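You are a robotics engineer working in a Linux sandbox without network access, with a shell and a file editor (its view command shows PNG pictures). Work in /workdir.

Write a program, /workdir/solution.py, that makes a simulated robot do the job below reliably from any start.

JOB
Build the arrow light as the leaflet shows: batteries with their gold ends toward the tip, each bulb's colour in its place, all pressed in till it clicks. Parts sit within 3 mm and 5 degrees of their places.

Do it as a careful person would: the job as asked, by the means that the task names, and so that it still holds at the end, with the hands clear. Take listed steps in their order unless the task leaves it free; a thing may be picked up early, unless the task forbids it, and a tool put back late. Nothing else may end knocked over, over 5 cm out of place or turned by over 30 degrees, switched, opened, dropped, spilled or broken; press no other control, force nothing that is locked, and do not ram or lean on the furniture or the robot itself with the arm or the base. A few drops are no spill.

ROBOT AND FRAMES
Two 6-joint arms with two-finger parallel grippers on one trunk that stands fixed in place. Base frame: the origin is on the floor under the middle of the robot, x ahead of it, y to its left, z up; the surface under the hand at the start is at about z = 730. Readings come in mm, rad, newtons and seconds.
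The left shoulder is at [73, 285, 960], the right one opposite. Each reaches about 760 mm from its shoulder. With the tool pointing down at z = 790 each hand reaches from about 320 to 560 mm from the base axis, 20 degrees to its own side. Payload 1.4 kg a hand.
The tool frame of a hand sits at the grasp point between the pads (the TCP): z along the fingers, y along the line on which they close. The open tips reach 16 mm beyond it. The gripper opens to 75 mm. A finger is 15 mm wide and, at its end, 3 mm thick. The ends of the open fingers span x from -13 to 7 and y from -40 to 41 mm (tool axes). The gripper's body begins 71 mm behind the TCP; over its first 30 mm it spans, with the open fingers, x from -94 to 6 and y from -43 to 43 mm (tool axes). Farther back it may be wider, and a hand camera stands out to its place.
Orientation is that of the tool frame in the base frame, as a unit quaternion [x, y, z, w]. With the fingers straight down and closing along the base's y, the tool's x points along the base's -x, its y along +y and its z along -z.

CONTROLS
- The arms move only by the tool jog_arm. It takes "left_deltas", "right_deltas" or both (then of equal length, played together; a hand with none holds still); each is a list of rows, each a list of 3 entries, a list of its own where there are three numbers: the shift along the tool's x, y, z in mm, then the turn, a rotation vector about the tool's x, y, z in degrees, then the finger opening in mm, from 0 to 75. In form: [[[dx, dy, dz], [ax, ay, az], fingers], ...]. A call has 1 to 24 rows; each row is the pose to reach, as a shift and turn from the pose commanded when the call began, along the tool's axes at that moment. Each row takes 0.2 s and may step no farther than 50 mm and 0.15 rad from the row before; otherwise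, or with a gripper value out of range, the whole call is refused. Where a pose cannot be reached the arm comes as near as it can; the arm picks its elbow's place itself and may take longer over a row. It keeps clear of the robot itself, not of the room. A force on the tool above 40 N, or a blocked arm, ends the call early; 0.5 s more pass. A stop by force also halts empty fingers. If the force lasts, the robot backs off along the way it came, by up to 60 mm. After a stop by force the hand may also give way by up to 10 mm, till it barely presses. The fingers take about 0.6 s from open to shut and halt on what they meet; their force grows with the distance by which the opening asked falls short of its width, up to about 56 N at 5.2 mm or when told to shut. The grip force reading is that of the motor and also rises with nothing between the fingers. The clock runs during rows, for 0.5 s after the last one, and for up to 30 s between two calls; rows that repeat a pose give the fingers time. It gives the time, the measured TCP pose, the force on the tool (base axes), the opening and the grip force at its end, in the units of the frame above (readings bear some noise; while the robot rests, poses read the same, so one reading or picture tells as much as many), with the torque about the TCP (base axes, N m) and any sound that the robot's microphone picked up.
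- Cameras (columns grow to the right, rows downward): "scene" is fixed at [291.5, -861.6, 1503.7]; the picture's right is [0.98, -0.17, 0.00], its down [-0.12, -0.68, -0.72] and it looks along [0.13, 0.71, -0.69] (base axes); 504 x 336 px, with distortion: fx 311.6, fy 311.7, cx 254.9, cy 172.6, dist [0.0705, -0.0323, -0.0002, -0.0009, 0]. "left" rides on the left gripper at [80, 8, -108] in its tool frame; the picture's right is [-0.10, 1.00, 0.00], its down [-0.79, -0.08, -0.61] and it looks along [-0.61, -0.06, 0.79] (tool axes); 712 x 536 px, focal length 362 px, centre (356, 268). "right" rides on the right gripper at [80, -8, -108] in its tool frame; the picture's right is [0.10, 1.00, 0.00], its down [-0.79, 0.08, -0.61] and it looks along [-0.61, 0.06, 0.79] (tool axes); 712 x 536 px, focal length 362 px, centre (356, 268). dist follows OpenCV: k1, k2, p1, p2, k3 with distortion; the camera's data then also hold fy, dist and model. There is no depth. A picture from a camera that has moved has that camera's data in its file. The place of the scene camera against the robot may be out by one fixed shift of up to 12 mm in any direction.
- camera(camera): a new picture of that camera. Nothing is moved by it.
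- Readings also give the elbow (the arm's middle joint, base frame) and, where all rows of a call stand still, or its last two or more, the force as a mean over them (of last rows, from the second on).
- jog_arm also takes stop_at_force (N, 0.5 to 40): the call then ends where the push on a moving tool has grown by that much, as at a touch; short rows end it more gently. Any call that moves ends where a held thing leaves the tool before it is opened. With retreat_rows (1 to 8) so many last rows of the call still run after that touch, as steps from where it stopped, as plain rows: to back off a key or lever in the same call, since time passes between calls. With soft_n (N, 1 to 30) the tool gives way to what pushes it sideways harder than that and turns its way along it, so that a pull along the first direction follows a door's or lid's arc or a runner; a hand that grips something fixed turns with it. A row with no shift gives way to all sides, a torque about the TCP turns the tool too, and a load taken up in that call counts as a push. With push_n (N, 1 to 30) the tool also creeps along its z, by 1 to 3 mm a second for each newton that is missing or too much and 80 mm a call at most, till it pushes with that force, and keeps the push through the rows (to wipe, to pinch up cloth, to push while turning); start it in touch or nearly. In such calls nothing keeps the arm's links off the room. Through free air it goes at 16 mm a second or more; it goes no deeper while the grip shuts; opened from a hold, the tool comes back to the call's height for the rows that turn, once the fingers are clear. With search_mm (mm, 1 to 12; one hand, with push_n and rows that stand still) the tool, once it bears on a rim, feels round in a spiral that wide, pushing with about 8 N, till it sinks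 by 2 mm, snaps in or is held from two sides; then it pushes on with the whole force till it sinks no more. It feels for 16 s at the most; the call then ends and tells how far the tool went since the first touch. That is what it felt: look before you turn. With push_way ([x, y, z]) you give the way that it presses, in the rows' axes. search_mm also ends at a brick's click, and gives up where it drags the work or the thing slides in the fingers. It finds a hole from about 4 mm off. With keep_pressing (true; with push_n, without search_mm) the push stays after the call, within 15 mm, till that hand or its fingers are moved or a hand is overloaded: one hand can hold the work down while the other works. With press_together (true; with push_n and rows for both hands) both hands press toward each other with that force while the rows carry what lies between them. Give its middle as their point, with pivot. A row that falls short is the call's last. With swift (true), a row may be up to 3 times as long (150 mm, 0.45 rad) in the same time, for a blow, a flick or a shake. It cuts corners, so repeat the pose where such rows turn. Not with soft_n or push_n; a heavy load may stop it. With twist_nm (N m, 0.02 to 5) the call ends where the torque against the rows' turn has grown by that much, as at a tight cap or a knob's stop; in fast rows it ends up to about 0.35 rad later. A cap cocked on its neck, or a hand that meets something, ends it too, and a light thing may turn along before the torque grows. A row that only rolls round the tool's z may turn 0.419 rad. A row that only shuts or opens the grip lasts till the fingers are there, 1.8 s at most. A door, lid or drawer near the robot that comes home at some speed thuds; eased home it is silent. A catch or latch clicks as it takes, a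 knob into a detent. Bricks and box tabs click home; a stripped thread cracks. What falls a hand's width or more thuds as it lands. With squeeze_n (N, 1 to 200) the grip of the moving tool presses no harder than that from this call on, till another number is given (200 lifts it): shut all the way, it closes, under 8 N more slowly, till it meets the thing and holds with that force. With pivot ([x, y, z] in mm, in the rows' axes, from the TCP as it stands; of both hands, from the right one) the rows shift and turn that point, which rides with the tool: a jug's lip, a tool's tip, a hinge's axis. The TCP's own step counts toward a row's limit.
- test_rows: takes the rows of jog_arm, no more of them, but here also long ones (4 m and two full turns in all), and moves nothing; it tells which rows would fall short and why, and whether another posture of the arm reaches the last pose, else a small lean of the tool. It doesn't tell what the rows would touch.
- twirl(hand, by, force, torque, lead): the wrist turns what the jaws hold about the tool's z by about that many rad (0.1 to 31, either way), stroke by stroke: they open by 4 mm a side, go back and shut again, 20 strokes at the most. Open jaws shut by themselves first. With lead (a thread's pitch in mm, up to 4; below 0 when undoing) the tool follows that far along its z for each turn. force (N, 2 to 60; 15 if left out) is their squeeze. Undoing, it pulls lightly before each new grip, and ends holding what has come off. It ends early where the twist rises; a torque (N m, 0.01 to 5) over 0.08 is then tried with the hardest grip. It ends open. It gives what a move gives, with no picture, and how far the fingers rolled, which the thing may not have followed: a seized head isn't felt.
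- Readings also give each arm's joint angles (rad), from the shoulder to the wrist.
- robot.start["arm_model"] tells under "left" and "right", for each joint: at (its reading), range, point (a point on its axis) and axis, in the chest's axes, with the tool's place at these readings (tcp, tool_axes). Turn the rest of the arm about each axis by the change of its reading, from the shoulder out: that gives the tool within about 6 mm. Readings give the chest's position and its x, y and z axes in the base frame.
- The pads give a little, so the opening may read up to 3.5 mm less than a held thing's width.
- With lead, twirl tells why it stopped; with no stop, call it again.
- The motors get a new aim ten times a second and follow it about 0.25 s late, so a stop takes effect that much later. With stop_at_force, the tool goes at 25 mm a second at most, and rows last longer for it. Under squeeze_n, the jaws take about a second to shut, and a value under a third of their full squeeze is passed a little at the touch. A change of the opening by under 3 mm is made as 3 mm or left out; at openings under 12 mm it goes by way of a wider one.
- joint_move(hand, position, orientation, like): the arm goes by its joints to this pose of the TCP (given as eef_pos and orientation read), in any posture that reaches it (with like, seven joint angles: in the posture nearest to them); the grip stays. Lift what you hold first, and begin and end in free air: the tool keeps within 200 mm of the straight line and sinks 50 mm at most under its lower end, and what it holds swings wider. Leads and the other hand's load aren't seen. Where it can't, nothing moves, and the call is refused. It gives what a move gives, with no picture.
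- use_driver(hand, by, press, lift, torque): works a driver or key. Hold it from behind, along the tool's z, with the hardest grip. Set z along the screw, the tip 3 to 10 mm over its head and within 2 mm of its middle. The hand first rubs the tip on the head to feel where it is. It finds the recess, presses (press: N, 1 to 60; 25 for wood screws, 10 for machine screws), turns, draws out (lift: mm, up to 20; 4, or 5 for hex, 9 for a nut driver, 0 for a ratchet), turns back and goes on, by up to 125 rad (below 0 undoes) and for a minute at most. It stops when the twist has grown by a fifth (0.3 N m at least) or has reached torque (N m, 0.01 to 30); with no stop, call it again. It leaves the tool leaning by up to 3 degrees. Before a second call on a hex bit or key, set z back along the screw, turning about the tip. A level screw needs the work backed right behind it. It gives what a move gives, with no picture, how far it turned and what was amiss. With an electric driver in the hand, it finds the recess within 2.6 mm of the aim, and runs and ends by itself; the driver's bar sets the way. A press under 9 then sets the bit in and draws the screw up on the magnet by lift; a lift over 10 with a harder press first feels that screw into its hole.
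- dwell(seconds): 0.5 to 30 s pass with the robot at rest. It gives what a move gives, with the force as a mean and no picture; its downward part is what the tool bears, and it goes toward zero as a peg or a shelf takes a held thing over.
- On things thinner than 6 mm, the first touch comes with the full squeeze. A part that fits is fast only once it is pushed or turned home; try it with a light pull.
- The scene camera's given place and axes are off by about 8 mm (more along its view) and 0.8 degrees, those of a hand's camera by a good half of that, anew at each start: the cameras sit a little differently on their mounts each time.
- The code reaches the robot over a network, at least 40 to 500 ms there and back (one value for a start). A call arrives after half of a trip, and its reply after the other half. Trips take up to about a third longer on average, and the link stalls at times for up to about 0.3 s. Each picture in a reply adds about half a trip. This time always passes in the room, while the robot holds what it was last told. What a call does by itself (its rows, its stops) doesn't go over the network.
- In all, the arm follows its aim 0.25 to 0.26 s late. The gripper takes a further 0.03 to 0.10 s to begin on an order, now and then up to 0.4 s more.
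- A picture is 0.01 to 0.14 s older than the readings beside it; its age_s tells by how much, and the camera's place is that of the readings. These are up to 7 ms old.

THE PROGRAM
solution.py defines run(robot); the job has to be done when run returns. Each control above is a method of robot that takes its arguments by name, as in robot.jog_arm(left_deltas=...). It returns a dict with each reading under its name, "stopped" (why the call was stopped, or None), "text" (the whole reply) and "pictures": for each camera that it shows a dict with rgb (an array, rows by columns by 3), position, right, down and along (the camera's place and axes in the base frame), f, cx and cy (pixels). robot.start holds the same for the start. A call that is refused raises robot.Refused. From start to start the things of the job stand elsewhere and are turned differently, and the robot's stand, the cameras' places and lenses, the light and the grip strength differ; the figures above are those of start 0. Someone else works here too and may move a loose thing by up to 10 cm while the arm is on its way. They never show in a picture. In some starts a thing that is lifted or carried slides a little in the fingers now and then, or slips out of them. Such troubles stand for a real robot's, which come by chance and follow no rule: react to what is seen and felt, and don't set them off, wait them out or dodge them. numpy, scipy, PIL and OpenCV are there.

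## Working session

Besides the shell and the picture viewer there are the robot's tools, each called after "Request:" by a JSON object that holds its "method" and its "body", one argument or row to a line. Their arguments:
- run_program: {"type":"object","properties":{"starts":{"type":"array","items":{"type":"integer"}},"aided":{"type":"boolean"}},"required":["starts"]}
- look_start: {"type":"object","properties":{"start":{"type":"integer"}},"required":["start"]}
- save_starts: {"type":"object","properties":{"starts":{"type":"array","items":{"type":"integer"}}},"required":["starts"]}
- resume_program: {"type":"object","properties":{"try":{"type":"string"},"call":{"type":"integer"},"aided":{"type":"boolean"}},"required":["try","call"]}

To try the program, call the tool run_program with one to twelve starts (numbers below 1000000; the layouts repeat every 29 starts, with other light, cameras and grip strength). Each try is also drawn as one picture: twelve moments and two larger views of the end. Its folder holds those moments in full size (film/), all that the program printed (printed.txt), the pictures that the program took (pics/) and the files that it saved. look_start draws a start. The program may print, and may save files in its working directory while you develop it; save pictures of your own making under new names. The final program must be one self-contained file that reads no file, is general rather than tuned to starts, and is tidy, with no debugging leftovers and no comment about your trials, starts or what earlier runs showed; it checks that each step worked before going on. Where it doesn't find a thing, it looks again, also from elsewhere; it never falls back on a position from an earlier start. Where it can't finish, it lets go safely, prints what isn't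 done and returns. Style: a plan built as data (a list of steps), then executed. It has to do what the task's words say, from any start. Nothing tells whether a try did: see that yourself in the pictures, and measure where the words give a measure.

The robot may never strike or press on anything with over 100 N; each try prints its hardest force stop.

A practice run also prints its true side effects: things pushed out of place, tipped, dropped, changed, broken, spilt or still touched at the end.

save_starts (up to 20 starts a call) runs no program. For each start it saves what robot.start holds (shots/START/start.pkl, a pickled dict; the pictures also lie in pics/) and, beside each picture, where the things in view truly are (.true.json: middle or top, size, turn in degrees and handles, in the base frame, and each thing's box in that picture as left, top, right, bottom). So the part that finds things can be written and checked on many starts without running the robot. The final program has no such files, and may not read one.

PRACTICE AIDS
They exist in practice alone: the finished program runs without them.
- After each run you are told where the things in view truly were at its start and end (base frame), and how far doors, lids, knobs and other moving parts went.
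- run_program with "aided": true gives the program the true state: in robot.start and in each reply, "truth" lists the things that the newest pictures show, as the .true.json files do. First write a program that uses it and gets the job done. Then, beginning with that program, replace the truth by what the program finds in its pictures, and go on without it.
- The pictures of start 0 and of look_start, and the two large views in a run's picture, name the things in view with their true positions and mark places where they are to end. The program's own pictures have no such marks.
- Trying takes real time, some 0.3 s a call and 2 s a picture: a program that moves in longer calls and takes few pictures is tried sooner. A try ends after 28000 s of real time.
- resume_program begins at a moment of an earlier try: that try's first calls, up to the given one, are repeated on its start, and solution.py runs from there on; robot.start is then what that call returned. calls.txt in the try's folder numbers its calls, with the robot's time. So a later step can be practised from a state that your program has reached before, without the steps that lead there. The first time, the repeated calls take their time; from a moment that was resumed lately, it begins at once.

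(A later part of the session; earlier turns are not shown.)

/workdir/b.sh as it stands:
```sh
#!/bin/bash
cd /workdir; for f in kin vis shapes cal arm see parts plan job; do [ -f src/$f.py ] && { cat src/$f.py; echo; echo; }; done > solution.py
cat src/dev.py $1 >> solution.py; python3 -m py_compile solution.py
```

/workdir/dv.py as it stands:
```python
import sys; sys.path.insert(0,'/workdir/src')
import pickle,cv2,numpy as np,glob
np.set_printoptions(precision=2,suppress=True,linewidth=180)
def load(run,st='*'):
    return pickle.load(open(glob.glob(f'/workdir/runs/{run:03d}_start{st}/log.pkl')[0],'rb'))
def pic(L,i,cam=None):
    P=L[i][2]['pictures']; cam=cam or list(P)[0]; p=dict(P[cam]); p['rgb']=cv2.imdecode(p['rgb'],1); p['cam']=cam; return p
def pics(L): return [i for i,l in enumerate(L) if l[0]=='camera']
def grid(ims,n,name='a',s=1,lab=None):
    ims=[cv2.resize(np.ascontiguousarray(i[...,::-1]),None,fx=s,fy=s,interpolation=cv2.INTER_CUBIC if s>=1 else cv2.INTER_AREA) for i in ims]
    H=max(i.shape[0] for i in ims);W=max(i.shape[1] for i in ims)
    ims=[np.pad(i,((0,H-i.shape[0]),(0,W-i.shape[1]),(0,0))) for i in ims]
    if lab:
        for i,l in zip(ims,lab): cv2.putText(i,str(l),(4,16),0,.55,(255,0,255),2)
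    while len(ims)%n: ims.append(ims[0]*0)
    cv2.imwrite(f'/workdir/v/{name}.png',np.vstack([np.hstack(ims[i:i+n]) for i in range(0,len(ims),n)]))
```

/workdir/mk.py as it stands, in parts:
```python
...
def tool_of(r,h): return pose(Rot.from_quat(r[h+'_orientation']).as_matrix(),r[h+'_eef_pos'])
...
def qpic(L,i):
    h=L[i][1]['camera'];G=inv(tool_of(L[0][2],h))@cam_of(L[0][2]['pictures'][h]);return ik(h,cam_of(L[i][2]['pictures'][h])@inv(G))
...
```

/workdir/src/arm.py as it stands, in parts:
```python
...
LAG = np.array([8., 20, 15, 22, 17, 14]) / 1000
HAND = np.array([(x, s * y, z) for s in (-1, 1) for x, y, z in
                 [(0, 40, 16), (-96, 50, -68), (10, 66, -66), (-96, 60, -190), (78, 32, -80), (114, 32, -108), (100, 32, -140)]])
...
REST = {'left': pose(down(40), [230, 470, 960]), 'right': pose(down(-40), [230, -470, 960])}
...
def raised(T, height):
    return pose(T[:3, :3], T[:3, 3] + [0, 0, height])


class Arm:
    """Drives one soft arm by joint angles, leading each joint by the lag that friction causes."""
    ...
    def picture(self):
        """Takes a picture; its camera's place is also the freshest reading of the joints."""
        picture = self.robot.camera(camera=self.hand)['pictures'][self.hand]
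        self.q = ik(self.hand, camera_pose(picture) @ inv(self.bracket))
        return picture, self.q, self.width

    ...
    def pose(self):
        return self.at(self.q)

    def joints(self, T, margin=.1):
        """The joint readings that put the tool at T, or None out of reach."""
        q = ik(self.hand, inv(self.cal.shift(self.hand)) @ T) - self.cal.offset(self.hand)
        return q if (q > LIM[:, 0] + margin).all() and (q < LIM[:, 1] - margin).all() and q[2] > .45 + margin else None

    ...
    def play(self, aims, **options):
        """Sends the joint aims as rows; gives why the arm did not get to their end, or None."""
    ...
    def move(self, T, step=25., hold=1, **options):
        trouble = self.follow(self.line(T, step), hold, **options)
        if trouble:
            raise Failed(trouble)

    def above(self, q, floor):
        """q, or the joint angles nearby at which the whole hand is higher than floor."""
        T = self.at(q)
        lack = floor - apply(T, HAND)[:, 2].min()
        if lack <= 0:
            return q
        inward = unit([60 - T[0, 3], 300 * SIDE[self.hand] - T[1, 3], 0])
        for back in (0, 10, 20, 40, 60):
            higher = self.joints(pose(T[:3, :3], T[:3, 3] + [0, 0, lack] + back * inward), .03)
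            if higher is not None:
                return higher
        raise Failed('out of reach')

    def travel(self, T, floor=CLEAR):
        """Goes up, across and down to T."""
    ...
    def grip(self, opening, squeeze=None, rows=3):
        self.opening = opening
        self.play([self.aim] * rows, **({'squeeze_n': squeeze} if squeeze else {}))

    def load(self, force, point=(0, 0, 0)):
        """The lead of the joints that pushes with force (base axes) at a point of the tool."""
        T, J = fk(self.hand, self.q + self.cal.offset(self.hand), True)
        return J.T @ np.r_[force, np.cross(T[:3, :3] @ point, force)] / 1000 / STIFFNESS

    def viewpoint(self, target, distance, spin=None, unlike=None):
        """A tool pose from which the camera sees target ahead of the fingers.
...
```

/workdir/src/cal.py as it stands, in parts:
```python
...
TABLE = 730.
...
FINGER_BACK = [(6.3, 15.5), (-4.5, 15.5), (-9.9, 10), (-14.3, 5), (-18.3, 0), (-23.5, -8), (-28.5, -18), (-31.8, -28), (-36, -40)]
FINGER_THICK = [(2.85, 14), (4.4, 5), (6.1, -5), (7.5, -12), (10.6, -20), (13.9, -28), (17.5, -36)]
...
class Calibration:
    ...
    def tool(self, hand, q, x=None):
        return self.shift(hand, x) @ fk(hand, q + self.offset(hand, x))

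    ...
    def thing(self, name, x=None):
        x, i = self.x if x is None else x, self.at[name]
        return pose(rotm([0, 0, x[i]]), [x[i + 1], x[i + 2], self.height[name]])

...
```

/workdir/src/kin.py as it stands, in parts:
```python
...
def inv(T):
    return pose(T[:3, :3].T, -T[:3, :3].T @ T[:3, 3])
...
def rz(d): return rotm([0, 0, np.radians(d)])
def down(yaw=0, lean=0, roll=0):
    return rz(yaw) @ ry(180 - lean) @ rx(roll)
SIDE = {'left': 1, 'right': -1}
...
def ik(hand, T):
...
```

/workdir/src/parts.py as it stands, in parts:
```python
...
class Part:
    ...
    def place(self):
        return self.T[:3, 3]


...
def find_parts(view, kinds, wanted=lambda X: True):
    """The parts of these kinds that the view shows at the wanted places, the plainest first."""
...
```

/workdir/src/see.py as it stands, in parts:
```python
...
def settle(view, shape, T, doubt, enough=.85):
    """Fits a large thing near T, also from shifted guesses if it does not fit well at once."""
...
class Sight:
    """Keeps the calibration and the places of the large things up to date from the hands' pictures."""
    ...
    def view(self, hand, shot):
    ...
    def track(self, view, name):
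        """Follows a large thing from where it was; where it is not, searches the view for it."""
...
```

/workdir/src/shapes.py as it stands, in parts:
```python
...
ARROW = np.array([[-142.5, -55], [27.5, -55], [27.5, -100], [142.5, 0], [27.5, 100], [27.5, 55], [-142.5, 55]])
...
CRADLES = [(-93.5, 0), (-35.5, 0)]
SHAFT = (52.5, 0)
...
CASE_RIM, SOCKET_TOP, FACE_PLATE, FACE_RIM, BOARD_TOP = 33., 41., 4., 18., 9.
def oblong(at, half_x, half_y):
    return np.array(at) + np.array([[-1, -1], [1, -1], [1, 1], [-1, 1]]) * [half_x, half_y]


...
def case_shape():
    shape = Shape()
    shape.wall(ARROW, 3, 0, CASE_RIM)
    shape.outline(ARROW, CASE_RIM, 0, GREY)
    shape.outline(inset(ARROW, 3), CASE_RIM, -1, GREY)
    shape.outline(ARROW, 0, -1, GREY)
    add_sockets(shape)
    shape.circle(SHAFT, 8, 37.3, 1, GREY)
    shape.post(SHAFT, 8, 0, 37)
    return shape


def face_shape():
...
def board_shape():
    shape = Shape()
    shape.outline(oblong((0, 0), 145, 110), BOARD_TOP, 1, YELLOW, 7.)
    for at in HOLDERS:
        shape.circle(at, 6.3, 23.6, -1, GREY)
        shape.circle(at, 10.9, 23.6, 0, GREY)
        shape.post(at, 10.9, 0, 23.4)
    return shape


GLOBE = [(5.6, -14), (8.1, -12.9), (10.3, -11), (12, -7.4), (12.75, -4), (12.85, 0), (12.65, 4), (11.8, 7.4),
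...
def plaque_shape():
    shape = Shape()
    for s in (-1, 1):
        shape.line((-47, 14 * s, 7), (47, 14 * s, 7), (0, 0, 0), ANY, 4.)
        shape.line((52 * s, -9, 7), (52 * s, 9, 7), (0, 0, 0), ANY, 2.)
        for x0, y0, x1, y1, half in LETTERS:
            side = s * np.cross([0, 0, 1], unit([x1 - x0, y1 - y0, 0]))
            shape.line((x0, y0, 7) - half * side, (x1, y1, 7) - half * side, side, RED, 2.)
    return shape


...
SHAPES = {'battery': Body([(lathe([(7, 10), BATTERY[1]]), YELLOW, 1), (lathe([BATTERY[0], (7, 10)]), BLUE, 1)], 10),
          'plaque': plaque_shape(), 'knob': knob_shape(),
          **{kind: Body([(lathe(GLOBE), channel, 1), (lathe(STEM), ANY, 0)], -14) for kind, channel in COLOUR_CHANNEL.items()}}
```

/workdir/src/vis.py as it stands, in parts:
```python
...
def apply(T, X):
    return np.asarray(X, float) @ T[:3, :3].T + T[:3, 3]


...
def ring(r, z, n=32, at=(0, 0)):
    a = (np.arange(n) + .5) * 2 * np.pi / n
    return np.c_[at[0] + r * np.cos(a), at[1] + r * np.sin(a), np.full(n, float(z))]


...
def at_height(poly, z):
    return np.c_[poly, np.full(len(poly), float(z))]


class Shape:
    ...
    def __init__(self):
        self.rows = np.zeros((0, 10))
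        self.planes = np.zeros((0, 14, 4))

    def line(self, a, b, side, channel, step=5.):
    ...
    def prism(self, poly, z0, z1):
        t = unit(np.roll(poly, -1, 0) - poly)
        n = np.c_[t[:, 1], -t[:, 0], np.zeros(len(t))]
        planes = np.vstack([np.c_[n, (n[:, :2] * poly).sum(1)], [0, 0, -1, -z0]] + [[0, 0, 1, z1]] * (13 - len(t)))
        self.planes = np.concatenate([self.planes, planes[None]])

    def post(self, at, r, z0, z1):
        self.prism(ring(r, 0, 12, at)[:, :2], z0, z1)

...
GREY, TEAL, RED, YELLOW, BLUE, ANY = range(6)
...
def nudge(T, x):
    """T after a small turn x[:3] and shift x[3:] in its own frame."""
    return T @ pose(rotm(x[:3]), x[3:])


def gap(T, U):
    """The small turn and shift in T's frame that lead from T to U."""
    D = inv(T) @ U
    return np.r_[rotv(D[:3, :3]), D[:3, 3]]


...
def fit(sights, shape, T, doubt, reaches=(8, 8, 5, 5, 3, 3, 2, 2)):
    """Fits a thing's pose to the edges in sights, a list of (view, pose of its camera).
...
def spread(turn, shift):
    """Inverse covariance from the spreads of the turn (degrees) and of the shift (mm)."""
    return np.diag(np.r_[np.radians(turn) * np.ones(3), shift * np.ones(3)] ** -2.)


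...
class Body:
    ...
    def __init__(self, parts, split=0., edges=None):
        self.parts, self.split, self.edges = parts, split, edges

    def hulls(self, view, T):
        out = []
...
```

```bash
cd /workdir; python3 - <<'E'
import re
s=open('src/vis.py').read()
s=s.replace("""        self.planes = np.zeros((0, 14, 4))
""","""        self.planes, self.blocks = np.zeros((0, 14, 4)), []
""")
s=s.replace("""        self.planes = np.concatenate([self.planes, planes[None]])
""","""        self.planes = np.concatenate([self.planes, planes[None]])
        self.blocks.append(at_height(poly, z1))
""")
s=s.replace("""        self.parts, self.split, self.edges = parts, split, edges
""","""        self.parts, self.split, self.edges = parts, split, edges
        self.blocks = [part[0] for part in parts]
""")
open('src/vis.py','w').write(s)
s=open('src/shapes.py').read()
s=s.replace("""    shape.post(SHAFT, 8, 0, 37)
""","""    shape.post(SHAFT, 8, 0, 37)
    shape.blocks += [ring(3, 48, 8, SHAFT), at_height(ARROW[[0, 1, 5, 6]], 9.3)]
    shape.blocks += [at_height(oblong((u + du, dv), 3, 1.5), 20.4) for u, _ in CRADLES for du in (-13, 13) for dv in (-9.2, 9.2)]
""")
s=s.replace("""        shape.post(at, 10.9, 0, 23.4)
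""","""        shape.post(at, 10.9, 0, 23.4)
    shape.blocks += [at_height(oblong((0, 0), 145, 110), BOARD_TOP)] + [ring(3.5, 16, 8, (u, 30)) for u in (50, 120)]
    shape.blocks += [at_height(oblong((u, 30), 16, 11), 20) for u in (-100, -25)]
""")
s=s.replace("""            shape.line((x0, y0, 7) - half * side, (x1, y1, 7) - half * side, side, RED, 2.)
""","""            shape.line((x0, y0, 7) - half * side, (x1, y1, 7) - half * side, side, RED, 2.)
    shape.blocks = [np.vstack([at_height(oblong((x, 0), 13, 14), z) for z in (-7, 7)]) for x in (-39, -13, 13, 39)]
""")
open('src/shapes.py','w').write(s)
s=open('src/arm.py').read()
s=s.replace("""    def above(self, q, floor):""","""    def settle(self, T, within=.5, tries=4, **options):
        \"\"\"Corrects what is left of the way to T; gives how far off the tool still is.\"\"\"
        goal = self.joints(T, .02)
        for _ in range(tries):
            if goal is None or np.linalg.norm(self.pose[:3, 3] - T[:3, 3]) < within:
                break
            miss, lead = goal - self.q, self.aim - self.q
            onward = miss * lead > .5 * LAG * np.abs(miss)
            aim = np.where(onward, self.aim + miss, goal + .85 * LAG * np.sign(miss))
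            if self.play([np.where(np.abs(miss) > DEADBAND, aim, self.aim)] * 3, **options):
                break
        return np.linalg.norm(self.pose[:3, 3] - T[:3, 3])

    def above(self, q, floor):""")
s=s.replace("""HAND = np""","""DEADBAND = np.array([.6, .6, .8, 1.5, 1.5, 3]) / 1000
HAND = np""")
open('src/arm.py','w').write(s)
E
cat > src/plan.py <<'E'
# ---------------------------------------------------------------- planning grasps

def box_faces(low, high, step):
    axes = [np.linspace(a, b, int((b - a) / step) + 2) for a, b in zip(low, high)]
    P = np.stack(np.meshgrid(*axes), -1).reshape(-1, 3)
    return P[((P == low) | (P == high)).any(1)]


def finger_points():
    """Points on one finger, whose inner face is at y = 0."""
    back, thick = np.array(FINGER_BACK + [(-45, -62)])[:0:-1], np.array(FINGER_THICK + [(30, -62)])[::-1]
    return np.array([(x, y, z) for z in (15.5, 13, 10, 6, 2, -3, -8, -14, -20, -28, -36, -44, -52, -60)
                     for x in np.linspace(np.interp(z, back[:, 1], back[:, 0]), 6.3, 5)
                     for y in (0, np.interp(z, thick[:, 1], thick[:, 0]))])


FINGER = finger_points()
PALM = np.vstack([box_faces((-97, -52, -130), (10, 52, -68), 14), box_faces((-20, -68, -100), (10, 68, -62), 14),
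                  box_faces((70, -32, -125), (104, 32, -86), 14), HAND[HAND[:, 2] < 0]])


def hand_points(opening):
    finger = FINGER + [0, opening / 2, 0]
    return np.vstack([finger, finger * [1, -1, 1], PALM])


class Ground:
    """The heights of all that lies on the table."""

    CELL, CORNER, MARGINS = 1.5, np.array([60., -900.]), (0, 1.5, 3, 4.5, 6, 9)

    def __init__(self, things):
        heights = np.full((600, 1200), TABLE, np.float32)
        blocks = [apply(T, block) for shape, T in things for block in shape.blocks]
        for X in sorted(blocks, key=lambda X: X[:, 2].max()):
            cells = np.round((X[:, :2] - self.CORNER)[:, ::-1] / self.CELL * 8).astype(np.int32)
            cv2.fillConvexPoly(heights, cv2.convexHull(cells), float(X[:, 2].max()), shift=3)
        sizes = [2 * round(margin / self.CELL) + 1 for margin in self.MARGINS]
        self.layers = np.array([cv2.dilate(heights, cv2.getStructuringElement(cv2.MORPH_ELLIPSE, (n, n))) for n in sizes])

    def heights(self, X):
        i = np.clip(np.round((X[:, :2] - self.CORNER) / self.CELL).astype(int), 0, [599, 1199])
        return self.layers[:, i[:, 0], i[:, 1]]

    def room(self, X):
        """How far the points may stray sideways and still be above everything; -1 if they are not."""
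        free = (X[:, 2] > self.heights(X)).all(1).sum()
        return self.MARGINS[free - 1] if free else -1
E
cat > src/dev.py <<'E'
import pickle
class Log:
    """Development wrapper that records every call."""
    def __init__(s, robot):
        s.r = robot; s.start = robot.start; s.Refused = robot.Refused; s.log = [('start', {}, s.strip(robot.start))]; s.n = 0; s.truth = robot.start.get('truth')
    def strip(s, r):
        r = dict(r); r['pictures'] = {c: dict(p, rgb=cv2.imencode('.png', np.ascontiguousarray(p['rgb']))[1]) for c, p in r.get('pictures', {}).items()}
        return r
    def __getattr__(s, n):
        if n.startswith('__'): raise AttributeError(n)
        def f(**k):
            s.n += 1
            r = getattr(s.r, n)(**k); s.log.append((n, k, s.strip(r))); s.last = r
            for line in r['text'].split('\n'):
                if ':' not in line[:45] or any(w in line for w in ('sound', 'click', 'heard', 'thud')): print('   #', s.n, line[:200])
            if r.get('stopped'): print('   #', s.n, 'STOP', r['stopped'][:200])
            return r
        return f
    def note(s, **k):
        s.log.append(('note', k, {}))
    def save(s):
        pickle.dump(s.log, open('log.pkl', 'wb'))
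def dump(name, robot, S, arms, **more):
    print('== checkpoint', name, 'call', robot.n)
    pickle.dump(dict(n=robot.n, cal=S.cal.__dict__, white=S.white, closed=S.large['case'][0] is CLOSED, arms={h: {k: v for k, v in a.__dict__.items() if k not in ('robot', 'cal', 'reply')} for h, a in arms.items()}, more=more), open(name + '.pkl', 'wb'))
def restore(path, robot):
    d = pickle.load(open(path, 'rb')); S = Sight(); S.cal.__dict__ = d['cal']; S.white = d['white']; arms = {}; robot.n = d['n']
    if d['closed']: S.large['case'] = (CLOSED, TABLE, ARROW, 51, ('teal',))
    for h, v in d['arms'].items():
        a = arms[h] = Arm.__new__(Arm); a.__dict__.update(v, robot=robot, cal=S.cal)
    return S, arms, d['more']
E
cat > ex.py <<'E'
SURVEY = {'left': [(400, 430, 400, -30), (520, 330, 330, 60), (560, 120, 400, -60), (450, 0, 380, 0)],
          'right': [(380, -480, 400, 30), (500, -300, 330, 90), (640, -250, 400, 0), (480, -280, 330, -90), (540, -60, 400, 60), (380, -100, 400, 0)]}
np.set_printoptions(precision=1,suppress=True,linewidth=160)
def survey(robot):
    S=Sight(); arms={h:Arm(robot,h,S.cal) for h in SIDE}
    arms['right'].travel(REST['right'])
    for h,names in (('left',('face','case')),('right',('board','case'))):
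        a=arms[h];shots=[]
        for x,y,d,spin in SURVEY[h]:
            a.travel(a.viewpoint([x,y,TABLE],d,spin)); shots.append(a.picture())
        S.survey(h,shots,names)
        if h=='left': a.travel(REST[h])
    return S,arms
def look(S,a,names=('case',)):
    v=S.view(a.hand,a.picture())
    for n in names: S.track(v,n)
    return v
def tr(robot,word,near=None):
    c=[t for t in robot.last.get('truth',[]) if word in t['name']]
    return c if near is None else min(c,key=lambda t:np.linalg.norm(np.subtract(t['centre'],near)))
def yaw_of(T): return np.degrees(np.arctan2(T[1,0],T[0,0]))
def tool_at(R,X,p): return pose(R,np.asarray(X)-R@p)
def press(a,forces,point=(0,0,15),way=(0,0,-1.)):
    q0=a.q.copy();p0=a.pose[:3,3];base=a.aim.copy()
    for f in forces:
        stop=a.play([base+a.load(np.array(way)*f,point)+(a.q-q0)]*3)
        print('  press',f,a.pose[:3,3]-p0,a.force,stop)
        if stop: break
    a.play([a.q]*2)
E
cat > exp6.py <<'E'
def run(robot):
    robot=Log(robot)
    try: main(robot)
    finally: robot.save()
def main(robot):
    S,arms=survey(robot);a=arms['right'];cal=S.cal
    dump('c0',robot,S,arms)
    C=cal.thing('case');print(C[:3,3],yaw_of(C))
    X=apply(C,[-14.5,33,30]);a.opening=28
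    T=tool_at(down(70),X,[-2,0,2]);a.travel(raised(T,50));v=look(S,a);print(v.found)
    C=cal.thing('case');X=apply(C,[-14.5,33,30]);T=tool_at(down(70),X,[-2,0,2])
    a.move(raised(T,20),hold=2);print('miss',a.pose[:3,3]-raised(T,20)[:3,3]);print(a.settle(raised(T,20)));a.move(T,8,hold=2);print('miss',a.pose[:3,3]-T[:3,3])
    a.grip(0,56,6);print('width',a.width,a.reply['right_grip_force'])
    G=inv(a.pose)@C
    a.move(raised(T,30),10,hold=2);print('miss',a.pose[:3,3]-raised(T,30)[:3,3],a.force)
    v=look(S,a,());Tc,sh,n,_=settle(v,LARGE['case'][0],v.tool@G,spread(3,5));print('inhand',gap(v.tool@G,Tc)*[57,57,57,1,1,1],sh,n)
    goal=pose(rz(139),[330,-10,TABLE]);T=goal@inv(G)
    a.move(raised(T,30));a.move(raised(T,-1),8,hold=2);print('miss',a.pose[:3,3]-T[:3,3],a.force)
    a.grip(28);a.move(raised(T,60));cal.place('case',goal,5,10);v=look(S,a);print(v.found,cal.thing('case')[:3,3],yaw_of(cal.thing('case')),tr(robot,'case'))
    dump('c1',robot,S,arms)
    # battery
    B=np.array([383,-378,742.]);a.opening=26
    for fl in (0,180):
        R=down(-156+fl);T=tool_at(R,B,[-1,0,10.5]);print(fl,a.joints(T))
    T=tool_at(down(24),B,[-1,0,10.5]);a.travel(raised(T,50));v=look(S,a,('board',));P=find_parts(v,['battery'],lambda X:np.linalg.norm(X-B)<40);p=P[0];print(v.found,p.place,p.T[:3,2])
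    ax=p.T[:3,2];R=down(np.degrees(np.arctan2(-ax[1],-ax[0])),np.degrees(np.arcsin(-ax[2])));T=tool_at(R,p.place,[-1,0,10.5]);print(R[:,0]*100,ax*100)
    a.move(raised(T,20),hold=2);print(a.settle(raised(T,20)));a.move(T,8,hold=2);print('miss',a.pose[:3,3]-T[:3,3])
    a.grip(0,30,6);print('width',a.width,a.reply['right_grip_force']);G=inv(a.pose)@p.T
    a.move(raised(T,60),20,hold=2);v=look(S,a,());Tb,sh,n,_=fit([(v,v.camera)],SHAPES['battery'],v.tool@G,spread(8,3));print('inhand',(inv(v.tool)@Tb)[:3,2:].T,G[:3,2:].T,sh,n)
    dump('c2',robot,S,arms,G=inv(v.tool)@Tb)
E
sed -i 's#cat src/dev.py $1#cat src/dev.py $@#' b.sh; ./b.sh ex.py exp6.py
```

```text
(no output)
```

Request:
{"method": "run_program", "body": {
  "starts": [0],
  "aided": true
}}

```text
start 0: the program ran to its end; ended at 132 s after 53 calls; force stops 0; side effects: arrow cell2 is still touched; picture: runs/010_start0/film.png
truly, at the start (base frame, mm): arrow light case middle [418.0, -65.0, 754.0], turned -168.0 degrees; teal arrow face middle [526.0, 248.0, 760.0], turned -87.0 degrees; white party plaque middle [588.0, -533.0, 746.0], turned 26.0 degrees; black switch knob middle [432.0, 371.0, 749.0], turned -87.0 degrees; blue and gold battery middle [611.0, -339.0, 746.0], turned -54.0 degrees; blue and gold battery middle [383.0, -378.0, 742.0], turned -156.0 degrees; red push-in bulb middle [502.0, -550.0, 743.0], turned -61.0 degrees; yellow push-in bulb middle [435.0, -253.0, 752.0], turned -40.0 degrees; blue push-in bulb middle [371.0, -494.0, 741.0], turned 141.0 degrees; red push-in bulb middle [344.0, -481.0, 741.0], turned 77.0 degrees; yellow push-in bulb middle [379.0, -301.0, 741.0], turned -150.0 degrees; blue push-in bulb middle [604.0, -397.0,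 750.0], turned -24.0 degrees; red push-in bulb middle [580.0, -155.0, 741.0], turned 61.0 degrees; yellow push-in bulb middle [503.0, -250.0, 750.0], turned 63.0 degrees; blue push-in bulb middle [513.0, -441.0, 750.0], turned 43.0 degrees; arrow face board middle [526.0, 250.0, 740.0], turned -87.0 degrees
truly, at the end (base frame, mm): arrow light case middle [318.0, -35.0, 754.0], turned 146.0 degrees; teal arrow face middle [526.0, 248.0, 760.0], turned -87.0 degrees; white party plaque middle [588.0, -533.0, 746.0], turned 26.0 degrees; black switch knob middle [432.0, 371.0, 749.0], turned -87.0 degrees; blue and gold battery middle [611.0, -339.0, 746.0], turned -54.0 degrees; blue and gold battery middle [381.0, -377.0, 798.0], turned -155.0 degrees; red push-in bulb middle [501.0, -550.0, 743.0], turned -62.0 degrees; yellow push-in bulb middle [435.0, -253.0, 752.0], turned -40.0 degrees; blue push-in bulb middle [371.0, -494.0, 741.0], turned 141.0 degrees; red push-in bulb middle [344.0, -481.0, 741.0], turned 77.0 degrees; yellow push-in bulb middle [379.0, -301.0, 741.0], turned -150.0 degrees; blue push-in bulb middle [604.0, -397.0, 750.0], turned -24.0 degrees; red push-in bulb middle [580.0, -155.0, 741.0], turned 61.0 degrees; blue push-in bulb middle [514.0, -441.0, 750.0], turned 42.0 degrees; bulb board middle [510.0, -395.0, 741.0], turned -90.0 degrees; yellow birthday t-shirt middle [300.0, 519.0, 758.0], its own corners (two of the hem, then the upper outer ends) [[237.0, 537.0, 732.0], [266.0, 450.0, 732.0], [296.0, 423.0, 731.0], [256.0, 601.0, 731.0]], the middle of its top edge [400.0, 498.0, 732.0], 20% lying open
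nt c0 call 26
[419.6 -64.6 730. ] -167.35757207762109
   # 27 right joints allow a turn about the tool's z of: [2.618, -1.396]
   # 28 taken
{'case'}
   # 29 right joints allow a turn about the tool's z of: [2.618, -1.396]
miss [-1.1  1.2  0.2]
   # 30 right joints allow a turn about the tool's z of: [2.618, -1.396]
   # 31 right joints allow a turn about the tool's z of: [2.618, -1.396]
   # 32 right joints allow a turn about the tool's z of: [2.618, -1.396]
   # 33 right joints allow a turn about the tool's z of: [2.618, -1.396]
1.7554550606868498
   # 34 right joints allow a turn about the tool's z of: [2.618, -1.396]
miss [1.  0.4 2.8]
   # 35 right joints allow a turn about the tool's z of: [2.618, -1.396]
width 18.6 56.5
   # 36 right joints allow a turn about the tool's z of: [2.618, -1.396]
miss [ -1.2  -0.6 -21.8] [-1.1  0.2 -9.7]
   # 37 taken
inhand [ 0.2 -0.  -0.   1.2  0.4 -0.7] 0.8132678132678133 331
   # 38 right joints allow a turn about the tool's z of: [1.396, -2.793]
   # 39 right joints allow a turn about the tool's z of: [1.396, -2.793]
miss [ -5.6 -20.3   4.4] [ 1.6 -8.5  3.8]
   # 40 right joints allow a turn about the tool's z of: [1.396, -2.793]
   # 41 right joints allow a turn about the tool's z of: [1.396, -2.793]
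   # 42 taken
{'case'} [317.6 -31.6 730. ] 146.4336823026129 [{'name': 'arrow light case', 'centre': [318.0, -35.0, 754.0], 'size': [285.0, 200.0, 48.0], 'yaw': 146.0, 'tilt': 0, 'foot_top_z': [730.0, 778.0]}]
== checkpoint c1 call 42
0 None
180 [-0.2  0.6  2.   0.4  1.5 -0.5]
   # 43 right joints allow a turn about the tool's z of: [2.793, -1.396]
   # 44 taken
{'board'} [ 389.8 -375.   739. ] [-0.9 -0.4 -0.1]
[-89.8 -42.3 -12.4] [-89.8 -42.3 -12.4]
   # 45 right joints allow a turn about the tool's z of: [2.793, -1.396]
   # 46 right joints allow a turn about the tool's z of: [2.793, -1.396]
   # 47 right joints allow a turn about the tool's z of: [2.793, -1.396]
   # 48 right joints allow a turn about the tool's z of: [2.793, -1.396]
   # 49 right joints allow a turn about the tool's z of: [2.793, -1.396]
1.0819052335875035
   # 50 right joints allow a turn about the tool's z of: [2.793, -1.396]
miss [-0.6 -0.7  0.1]
   # 51 right joints allow a turn about the tool's z of: [2.793, -1.396]
width 13.3 27.3
   # 52 right joints allow a turn about the tool's z of: [2.793, -1.396]
   # 53 taken
inhand [[ 1.  -0.  -0. ]
 [ 2.5  0.   4.4]] [[ 1.   0.  -0. ]
 [-1.3  0.2 10.4]] 0.9411764705882353 48
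== checkpoint c2 call 53
```

```bash
cd /workdir; sed -i "s/if ':' not in line\[:45\] or any/if (':' not in line[:45] and 'allow a turn' not in line and line != 'taken') or any/" src/dev.py
cat > jl.py <<'E'
exec(open('mk.py').read())
def joints_log(L,h,lo,hi):
    aim=None;n=0
    for i,(nm,k,r) in enumerate(L):
        if nm in('start','note'): continue
        n+=1
        if nm=='joint_move' and k['hand']==h: aim=pose(Rot.from_quat(k['orientation']).as_matrix(),k['position'])
        if nm=='jog_arm' and h+'_deltas' in k:
            d=k[h+'_deltas'][-1];aim=nudge(aim,np.r_[np.radians(d[1]),d[0]])
        if lo<=n<=hi:
            if nm=='camera': q=qpic(L,i)
            else: q=ik(h,tool_of(r,h))
            qa=ik(h,aim);print(n,nm[:3],len(k.get(h+'_deltas',[])),'aim',((qa*1000)%1000).round(1),'q',((q*1000)%1000).round(1),'lead',((qa-q)*1000).round(1))
if __name__=='__main__':
    np.set_printoptions(precision=1)
    joints_log(load(int(sys.argv[1]),sys.argv[2]),sys.argv[3],int(sys.argv[4]),int(sys.argv[5]))
E
python3 jl.py 10 0 right 27 53
```

```text
27 jog 10 aim [563.6 790.8 423.9 828.  527.2 432.5] q [574.1 768.7 410.7 847.9 545.8 444.6] lead [-10.6  22.1  13.2 -19.9 -18.7 -12.1]
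28 cam 0 aim [563.6 790.8 423.9 828.  527.2 432.5] q [574.5 768.9 411.3 844.5 543.  442.7] lead [-10.9  21.9  12.6 -16.5 -15.8 -10.2]
29 jog 4 aim [584.5 844.8 455.  738.4 562.4 461.1] q [582.6 823.5 442.1 759.5 550.6 450. ] lead [  2.   21.3  12.8 -21.2  11.7  11.2]
30 jog 3 aim [569.7 846.1 427.2 738.4 530.9 461.1] q [574.5 821.  445.9 752.2 544.3 451.3] lead [ -4.7  25.1 -18.7 -13.8 -13.4   9.9]
31 jog 3 aim [583.3 849.9 421.3 779.1 530.9 435.2] q [582.  822.  441.1 757.9 544.7 451.5] lead [  1.4  27.9 -19.8  21.2 -13.8 -16.2]
32 jog 3 aim [569.7 852.7 420.1 781.6 530.9 430.9] q [575.4 830.2 427.9 769.1 543.8 443.2] lead [ -5.7  22.5  -7.8  12.4 -12.9 -12.3]
33 jog 3 aim [583.3 807.8 452.7 741.7 559.8 459. ] q [581.  827.7 440.  763.6 550.4 448.3] lead [  2.4 -19.8  12.7 -21.9   9.4  10.7]
34 jog 5 aim [568.5 883.3 472.6 682.2 528.4 433.1] q [576.6 857.6 455.3 708.4 545.9 442.6] lead [ -8.   25.7  17.3 -26.2 -17.6  -9.5]
35 jog 6 aim [568.5 883.3 472.6 682.2 528.4 433.1] q [575.6 857.4 457.8 709.9 537.9 443.7] lead [ -7.   25.9  14.8 -27.7  -9.5 -10.6]
36 jog 5 aim [576.5 787.  413.7 811.5 562.4 461.1] q [575.7 846.  453.4 729.9 541.9 444.6] lead [  0.8 -59.  -39.7  81.5  20.4  16.5]
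37 cam 0 aim [576.5 787.  413.7 811.5 562.4 461.1] q [576.3 848.5 447.7 733.  540.5 444.9] lead [  0.2 -61.5 -34.   78.4  21.8  16.2]
38 jog 10 aim [772.9 570.4 817.2 604.8 560.4 584.3] q [753.9 631.6 818.2 637.3 594.9 552.9] lead [ 19.  -61.2  -0.9 -32.6 -34.5  31.4]
39 jog 6 aim [772.9 681.3 846.2 504.9 526.4 584.3] q [748.4 647.9 840.6 597.1 573.3 557.9] lead [ 24.5  33.4   5.6 -92.2 -47.   26.3]
40 jog 3 aim [772.9 681.3 846.2 504.9 526.4 584.3] q [753.5 654.  841.5 574.8 570.2 561.2] lead [ 19.4  27.3   4.7 -70.  -43.8  23.1]
41 jog 4 aim [772.9 511.2 745.4 749.7 526.4 584.3] q [766.2 530.6 761.4 724.3 544.7 571.1] lead [  6.7 -19.4 -16.   25.4 -18.3  13.2]
42 cam 0 aim [772.9 511.2 745.4 749.7 526.4 584.3] q [766.3 530.4 762.3 725.2 543.7 572.6] lead [  6.6 -19.1 -16.9  24.6 -17.3  11.7]
43 jog 16 aim [787.7 477.8 979.5 579.5 521.5 451.9] q [789.1 455.3 971.8 601.6 535.1 463.1] lead [ -1.4  22.5   7.7 -22.1 -13.6 -11.2]
44 cam 0 aim [787.7 477.8 979.5 579.5 521.5 451.9] q [789.  454.6 973.1 599.7 533.5 461.5] lead [ -1.4  23.3   6.4 -20.2 -11.9  -9.6]
45 jog 4 aim [760.5 505.5 116.6 332.5 465.6 406. ] q [770.6 487.5 103.4 358.6 483.9 418.9] lead [-10.1  18.   13.1 -26.2 -18.2 -12.9]
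46 jog 3 aim [758.3 468.5  88.8 328.3 465.6 406. ] q [766.3 483.1 100.7 357.  479.1 415.5] lead [ -8.  -14.6 -11.9 -28.8 -13.5  -9.5]
47 jog 3 aim [775.3 502.5 114.3 325.7 497.1 431.9] q [769.5 486.7 103.9 349.5 485.8 416. ] lead [  5.8  15.8  10.4 -23.8  11.3  15.9]
48 jog 3 aim [761.7 468.5  88.8 373.2 468.2 435.8] q [765.4 483.8 100.6 358.3 479.9 416.4] lead [ -3.7 -15.2 -11.8  14.9 -11.7  19.5]
49 jog 3 aim [775.3 502.5 114.3 335.8 497.1 439.4] q [770.4 485.8 106.4 347.5 486.9 425.1] lead [  4.9  16.7   7.9 -11.7  10.2  14.3]
50 jog 5 aim [760.5 563.4 131.4 259.7 465.6 406. ] q [765.1 541.2 119.8 278.8 481.6 422.3] lead [ -4.6  22.2  11.7 -19.1 -15.9 -16.3]
51 jog 6 aim [760.5 563.4 131.4 259.7 465.6 406. ] q [764.9 542.9 117.6 281.3 476.8 412.3] lead [ -4.4  20.5  13.8 -21.6 -11.2  -6.3]
52 jog 6 aim [776.5 363.5  38.4 526.6 499.6 434. ] q [772.5 392.9  49.9 512.2 481.8 416.8] lead [  3.9 -29.3 -11.6  14.5  17.9  17.2]
53 cam 0 aim [776.5 363.5  38.4 526.6 499.6 434. ] q [772.4 392.6  49.2 513.  480.7 417.5] lead [  4.  -29.1 -10.9  13.7  19.   16.4]
```

View /workdir/runs/010_start0/film.png

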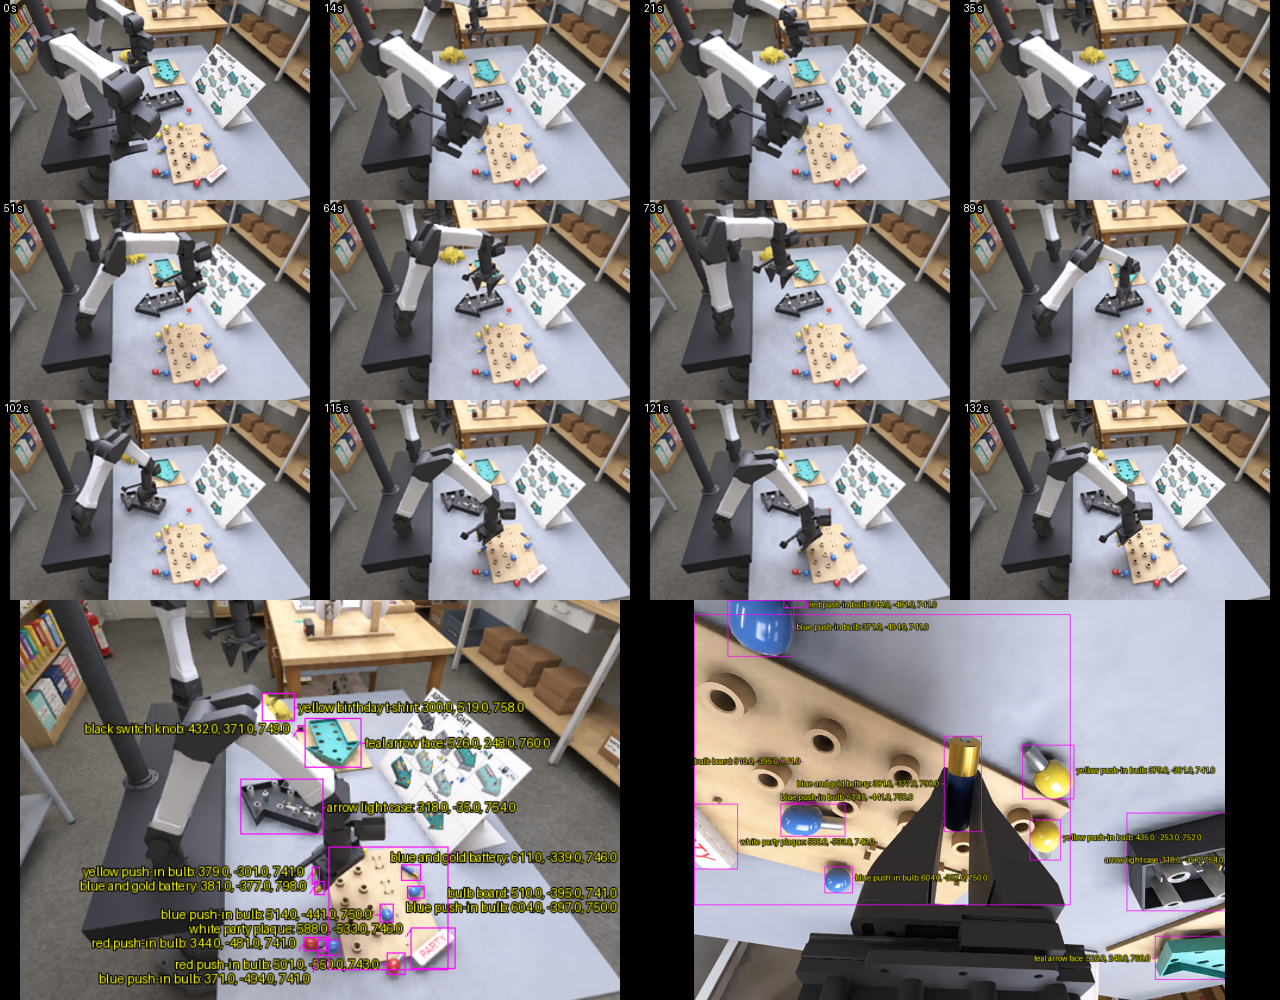

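```bash
cd /workdir; cat > exp7.py <<'E'
def run(robot):
    robot=Log(robot)
    try: main(robot)
    finally: robot.save()
def main(robot):
    S=Sight(); arms={h:Arm(robot,h,S.cal) for h in SIDE};a=arms['right'];rng=np.random.default_rng(1)
    arms['left'].travel(REST['left'])
    base=pose(down(45,25),[340,-40,850]);a.travel(base)
    def err(T):
        a.picture();return a.pose[:3,3]-T[:3,3]
    def show(n,E):
        E=np.array(E);print(n,'rms by iteration',np.sqrt((E**2).sum(-1).mean(0)).round(2).tolist(),'last',np.sqrt((E[:,-1]**2).mean(0)).round(2).tolist())
    def target(): return pose(base[:3,:3],base[:3,3]+rng.uniform(-8,8,3))
    # 1: the same approach again
    E=[]
    for k in range(6):
        T=target();g=a.joints(T);way=np.array([1,1,1,-1,1,1]);bias=0;e=[]
        for it in range(3):
            a.play([g-way*(LAG+.02)]*2+[g+bias+way*(LAG-.015),g+bias+way*(LAG-.007)]+[g+bias+way*LAG]*3);e.append(err(T));bias=bias+(g-a.q)
        E.append(e)
    show('again',E)
    # 2: dither
    for name,amp in (('dither1',np.linspace(1.5,.4,10)),('dither2',np.linspace(3,.5,20))):
        E=[]
        for k in range(6):
            T=target();g=a.joints(T);bias=0;e=[];a.move(T)
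            for it in range(2):
                rows=[g+bias+LAG*m*(-1)**i for i,m in enumerate(amp) for _ in range(2 if name=='dither1' else 1)]+[g+bias]*2
                a.play(rows);e.append(err(T));bias=bias+(g-a.q)*.7
            E.append(e)
        show(name,E)
    # 3: steps
    E=[]
    for k in range(6):
        T=target();g=a.joints(T);a.move(T,hold=2);e=[err(T)]
        for it in range(4):
            miss,lead=g-a.q,a.aim-a.q
            aim=np.where(miss*lead>.3*LAG*np.abs(miss),a.aim+miss,g+.45*LAG*np.sign(miss))
            a.play([np.where(np.abs(miss)>DEADBAND*1.3,aim,a.aim)]*3);e.append(err(T))
        E.append(e)
    show('steps',E)
    # 4: slow ramps of all joints
    g=a.joints(base)
    for s in (1,-1):
        for i in range(14):
            a.play([g+s*LAG*(-1.5+.28*i)]*3);a.picture();print(((a.aim-g)*1000).round(0),((a.q-g)*1000).round(1))
E
./b.sh ex.py exp7.py
```

```text
(no output)
```

Request:
{"method": "run_program", "body": {
  "starts": [0,7],
  "aided": true
}}

```text
start 0: the program ran to its end; ended at 462 s after 240 calls; force stops 0; side effects: none; picture: runs/011_start0/film.png
truly, at the start (base frame, mm): arrow light case middle [418.0, -65.0, 754.0], turned -168.0 degrees; teal arrow face middle [526.0, 248.0, 760.0], turned -87.0 degrees; white party plaque middle [588.0, -533.0, 746.0], turned 26.0 degrees; black switch knob middle [432.0, 371.0, 749.0], turned -87.0 degrees; blue and gold battery middle [611.0, -339.0, 746.0], turned -54.0 degrees; blue and gold battery middle [383.0, -378.0, 742.0], turned -156.0 degrees; red push-in bulb middle [502.0, -550.0, 743.0], turned -61.0 degrees; yellow push-in bulb middle [435.0, -253.0, 752.0], turned -40.0 degrees; blue push-in bulb middle [371.0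, -494.0, 741.0], turned 141.0 degrees; red push-in bulb middle [344.0, -481.0, 741.0], turned 77.0 degrees; yellow push-in bulb middle [379.0, -301.0, 741.0], turned -150.0 degrees; blue push-in bulb middle [604.0, -397.0, 750.0], turned -24.0 degrees; red push-in bulb middle [580.0, -155.0, 741.0], turned 61.0 degrees; yellow push-in bulb middle [503.0, -250.0, 750.0], turned 63.0 degrees; blue push-in bulb middle [513.0, -441.0, 750.0], turned 43.0 degrees; arrow face board middle [526.0, 250.0, 740.0], turned -87.0 degrees
truly, at the end (base frame, mm): arrow light case middle [418.0, -65.0, 754.0], turned -168.0 degrees; teal arrow face middle [526.0, 248.0, 760.0], turned -87.0 degrees; white party plaque middle [588.0, -533.0, 746.0], turned 26.0 degrees; black switch knob middle [432.0, 371.0, 749.0], turned -87.0 degrees; blue and gold battery middle [611.0, -339.0, 746.0], turned -54.0 degrees; blue and gold battery middle [383.0, -378.0, 742.0], turned -156.0 degrees; red push-in bulb middle [502.0, -550.0, 743.0], turned -61.0 degrees; yellow push-in bulb middle [435.0, -253.0, 752.0], turned -40.0 degrees; blue push-in bulb middle [371.0, -494.0, 741.0], turned 141.0 degrees; red push-in bulb middle [344.0, -481.0, 741.0], turned 77.0 degrees; yellow push-in bulb middle [379.0, -301.0, 741.0], turned -150.0 degrees; blue push-in bulb middle [604.0, -397.0, 750.0], turned -24.0 degrees; red push-in bulb middle [580.0, -155.0, 741.0], turned 61.0 degrees; yellow push-in bulb middle [503.0, -250.0, 750.0], turned 63.0 degrees; blue push-in bulb middle [513.0, -441.0, 750.0], turned 43.0 degrees; yellow birthday t-shirt middle [300.0, 519.0, 758.0], its own corners (two of the hem, then the upper outer ends) [[237.0, 537.0, 732.0], [266.0, 450.0, 732.0], [296.0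, 423.0, 731.0], [256.0, 601.0, 731.0]], the middle of its top edge [400.0, 498.0, 732.0], 20% lying open
again rms by iteration [1.76, 1.98, 2.74] last [1.16, 1.5, 1.97]
dither1 rms by iteration [3.73, 2.22] last [0.72, 0.93, 1.88]
dither2 rms by iteration [2.92, 2.47] last [0.7, 0.96, 2.17]
steps rms by iteration [3.91, 3.25, 2.84, 1.8, 1.98] last [1.24, 0.91, 1.25]
[-12. -30. -22. -33. -26. -21.] [-21.6   2.6 -14.6 -13.4 -11.4 -25.3]
[-10. -24. -18. -27. -21. -17.] [-20.6   2.4 -13.8 -15.8 -11.4 -24.5]
[ -8. -19. -14. -21. -16. -13.] [-16.5   2.9 -14.5 -15.4 -11.3 -23.6]
[ -5. -13. -10. -15. -11.  -9.] [-15.7   2.7 -13.2 -16.1 -11.7 -22.9]
[-3. -8. -6. -8. -6. -5.] [-10.3   3.7 -13.  -16.  -10.  -13.9]
[-1. -2. -2. -2. -2. -1.] [ -8.    4.4 -12.3 -16.1  -9.2  -9. ]
[1. 4. 3. 4. 3. 3.] [ -7.3   4.5  -8.6 -15.1  -9.8  -6.6]
[ 4.  9.  7. 10.  8.  6.] [ -6.3   4.5   1.8 -14.5  -9.6  -4.7]
[ 6. 15. 11. 16. 13. 10.] [ -4.8   5.4   2.9 -12.7  -7.   -3.7]
[ 8. 20. 15. 22. 17. 14.] [-3.5  5.8  8.2 -8.4 -5.9 -2.6]
[10. 26. 19. 29. 22. 18.] [-1.1  7.4  7.3 -1.9  3.7  6.7]
[13. 32. 24. 35. 27. 22.] [ 1.9 11.5 13.1 11.   9.  10.1]
[15. 37. 28. 41. 32. 26.] [ 4.5 12.7 21.9 12.2 14.7 12.9]
[17. 43. 32. 47. 36. 30.] [ 6.3 19.6 26.4 19.3 17.5 18.8]
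[12. 30. 22. 33. 26. 21.] [ 5.3 18.8 25.8 19.7 17.4 17.5]
[10. 24. 18. 27. 21. 17.] [ 6.  18.5 25.2 20.2 18.3 17.7]
[ 8. 19. 14. 21. 16. 13.] [ 5.8 16.3 26.2 19.4 18.2 16.4]
[ 5. 13. 10. 15. 11.  9.] [ 2.6 16.4 25.2 19.2 16.4 15.3]
[3. 8. 6. 8. 6. 5.] [ 3.4 16.  23.9 19.3 16.5 13.8]
[1. 2. 2. 2. 2. 1.] [ 1.8 14.7 22.7 18.1 15.1 12.7]
[-1. -4. -3. -4. -3. -3.] [ 0.  14.2 15.6 12.9 10.3 10.9]
[ -4.  -9.  -7. -10.  -8.  -6.] [-0.4 12.2 14.3 11.6  9.9  9.7]
[ -6. -15. -11. -16. -13. -10.] [-2.8 12.2  5.5  6.9 -0.7 -0.7]
[ -8. -20. -15. -22. -17. -14.] [-4.8 10.7  1.8 -1.2 -2.3 -7.2]
[-10. -26. -20. -29. -22. -18.] [ -4.8   1.5   0.6 -12.1  -5.2  -6.6]
[-13. -32. -24. -35. -27. -22.] [ -6.2  -1.   -5.4 -15.  -13.  -12.5]
[-15. -37. -28. -41. -32. -26.] [ -7.5  -4.6 -10.5 -16.3 -13.5 -13.3]
[-17. -43. -32. -47. -36. -30.] [-10.  -15.3 -13.  -24.1 -22.1 -19.4]

start 7: the program ran to its end; ended at 328 s after 240 calls; force stops 0; side effects: none; picture: runs/011_start7/film.png
truly, at the start (base frame, mm): arrow light case middle [500.0, 180.0, 754.0], turned -90.0 degrees; teal arrow face middle [490.0, 493.0, 760.0], turned -86.0 degrees; white party plaque middle [543.0, -231.0, 746.0], turned -89.0 degrees; black switch knob middle [393.0, 614.0, 749.0], turned -86.0 degrees; blue and gold battery middle [665.0, -86.0, 737.0], turned 43.0 degrees; blue and gold battery middle [571.0, 20.0, 737.0], turned 177.0 degrees; red push-in bulb middle [424.0, -334.0, 741.0], turned -81.0 degrees; yellow push-in bulb middle [472.0, 35.0, 741.0], turned 71.0 degrees; blue push-in bulb middle [485.0, -229.0, 762.0], turned -89.0 degrees; red push-in bulb middle [484.0, -119.0, 762.0], turned -89.0 degrees; yellow push-in bulb middle [593.0, -113.0, 750.0], turned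 -155.0 degrees; blue push-in bulb middle [399.0, -111.0, 750.0], turned 118.0 degrees; red push-in bulb middle [591.0, -209.0, 750.0], turned -61.0 degrees; yellow push-in bulb middle [387.0, -40.0, 743.0], turned -129.0 degrees; blue push-in bulb middle [585.0, -271.0, 750.0], turned 151.0 degrees; bulb board middle [512.0, -146.0, 741.0], turned -89.0 degrees
truly, at the end (base frame, mm): arrow light case middle [500.0, 180.0, 754.0], turned -90.0 degrees; teal arrow face middle [490.0, 493.0, 760.0], turned -86.0 degrees; white party plaque middle [543.0, -231.0, 746.0], turned -89.0 degrees; black switch knob middle [393.0, 614.0, 749.0], turned -86.0 degrees; blue and gold battery middle [665.0, -86.0, 737.0], turned 43.0 degrees; blue and gold battery middle [571.0, 20.0, 737.0], turned 177.0 degrees; red push-in bulb middle [424.0, -334.0, 741.0], turned -81.0 degrees; yellow push-in bulb middle [472.0, 35.0, 741.0], turned 71.0 degrees; blue push-in bulb middle [485.0, -229.0, 762.0], turned -89.0 degrees; red push-in bulb middle [484.0, -119.0, 762.0], turned -89.0 degrees; yellow push-in bulb middle [593.0, -113.0, 750.0], turned -155.0 degrees; blue push-in bulb middle [398.0, -111.0, 750.0], turned 119.0 degrees; red push-in bulb middle [591.0, -209.0, 750.0], turned -61.0 degrees; yellow push-in bulb middle [387.0, -40.0, 743.0], turned -129.0 degrees; blue push-in bulb middle [585.0, -271.0, 750.0], turned 151.0 degrees; bulb board middle [512.0, -146.0, 741.0], turned -89.0 degrees
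again rms by iteration [1.65, 1.49, 2.19] last [1.17, 0.98, 1.57]
dither1 rms by iteration [3.27, 2.0] last [1.21, 0.99, 1.25]
dither2 rms by iteration [4.43, 2.16] last [1.09, 1.34, 1.3]
steps rms by iteration [3.85, 1.75, 1.95, 2.16, 1.63] last [0.84, 1.03, 0.93]
[-12. -30. -22. -33. -26. -21.] [-21.1   4.7  -6.5 -15.5 -12.  -25.9]
[-10. -24. -18. -27. -21. -17.] [-19.1   4.2  -7.8 -16.1 -12.  -25.2]
[ -8. -19. -14. -21. -16. -13.] [-16.9   4.7  -7.4 -16.6 -11.6 -24.3]
[ -5. -13. -10. -15. -11.  -9.] [-16.4   5.   -7.8 -16.3 -11.2 -24.4]
[-3. -8. -6. -8. -6. -5.] [-15.1   5.5  -7.8 -16.  -10.8 -19.7]
[-1. -2. -2. -2. -2. -1.] [-12.3   5.9  -7.  -16.9  -9.9 -14.6]
[1. 4. 3. 4. 3. 3.] [ -8.1   5.8  -8.1 -11.4  -8.7 -12. ]
[ 4.  9.  7. 10.  8.  6.] [ -7.6   5.6  -6.5 -10.7  -9.7 -11.6]
[ 6. 15. 11. 16. 13. 10.] [-4.5  6.2 -0.1 -4.4 -2.5 -4.8]
[ 8. 20. 15. 22. 17. 14.] [-2.4  7.1  6.7  0.7  1.1 -3. ]
[10. 26. 19. 29. 22. 18.] [-1.5  7.6  7.3  9.8  4.1  7.5]
[13. 32. 24. 35. 27. 22.] [ 1.7 11.7  9.9 14.8 13.5  9.2]
[15. 37. 28. 41. 32. 26.] [ 4.9 16.  10.9 23.9 16.8 12.2]
[17. 43. 32. 47. 36. 30.] [ 6.  21.5 14.3 28.3 18.9 13.1]
[12. 30. 22. 33. 26. 21.] [ 5.3 21.  14.1 27.9 18.4 12.1]
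[10. 24. 18. 27. 21. 17.] [ 4.  20.4 15.8 26.6 17.8 12. ]
[ 8. 19. 14. 21. 16. 13.] [ 3.7 19.8 15.9 26.2 17.6 12. ]
[ 5. 13. 10. 15. 11.  9.] [ 3.2 19.8 15.4 26.2 17.6 11. ]
[3. 8. 6. 8. 6. 5.] [ 2.  20.7 13.6 25.6 17.5 11.1]
[1. 2. 2. 2. 2. 1.] [ 0.2 20.2 12.4 25.8 14.8  9.7]
[-1. -4. -3. -4. -3. -3.] [-0.6 19.8 11.6 15.4  9.9  8. ]
[ -4.  -9.  -7. -10.  -8.  -6.] [-1.9 18.2  9.2 12.   4.   4.9]
[ -6. -15. -11. -16. -13. -10.] [-1.8 18.   5.2  9.5  1.6  1.8]
[ -8. -20. -15. -22. -17. -14.] [-2.4 15.3 -0.   3.   0.7 -2.1]
[-10. -26. -20. -29. -22. -18.] [ -6.4   8.5  -6.5  -0.6 -12.1 -10.3]
[-13. -32. -24. -35. -27. -22.] [ -5.5   3.2  -8.7  -9.6 -11.9  -9.4]
[-15. -37. -28. -41. -32. -26.] [ -6.5  -6.7 -13.  -19.6 -17.3 -14.3]
[-17. -43. -32. -47. -36. -30.] [ -8.7  -9.3 -18.2 -22.4 -21.1 -15. ]
```

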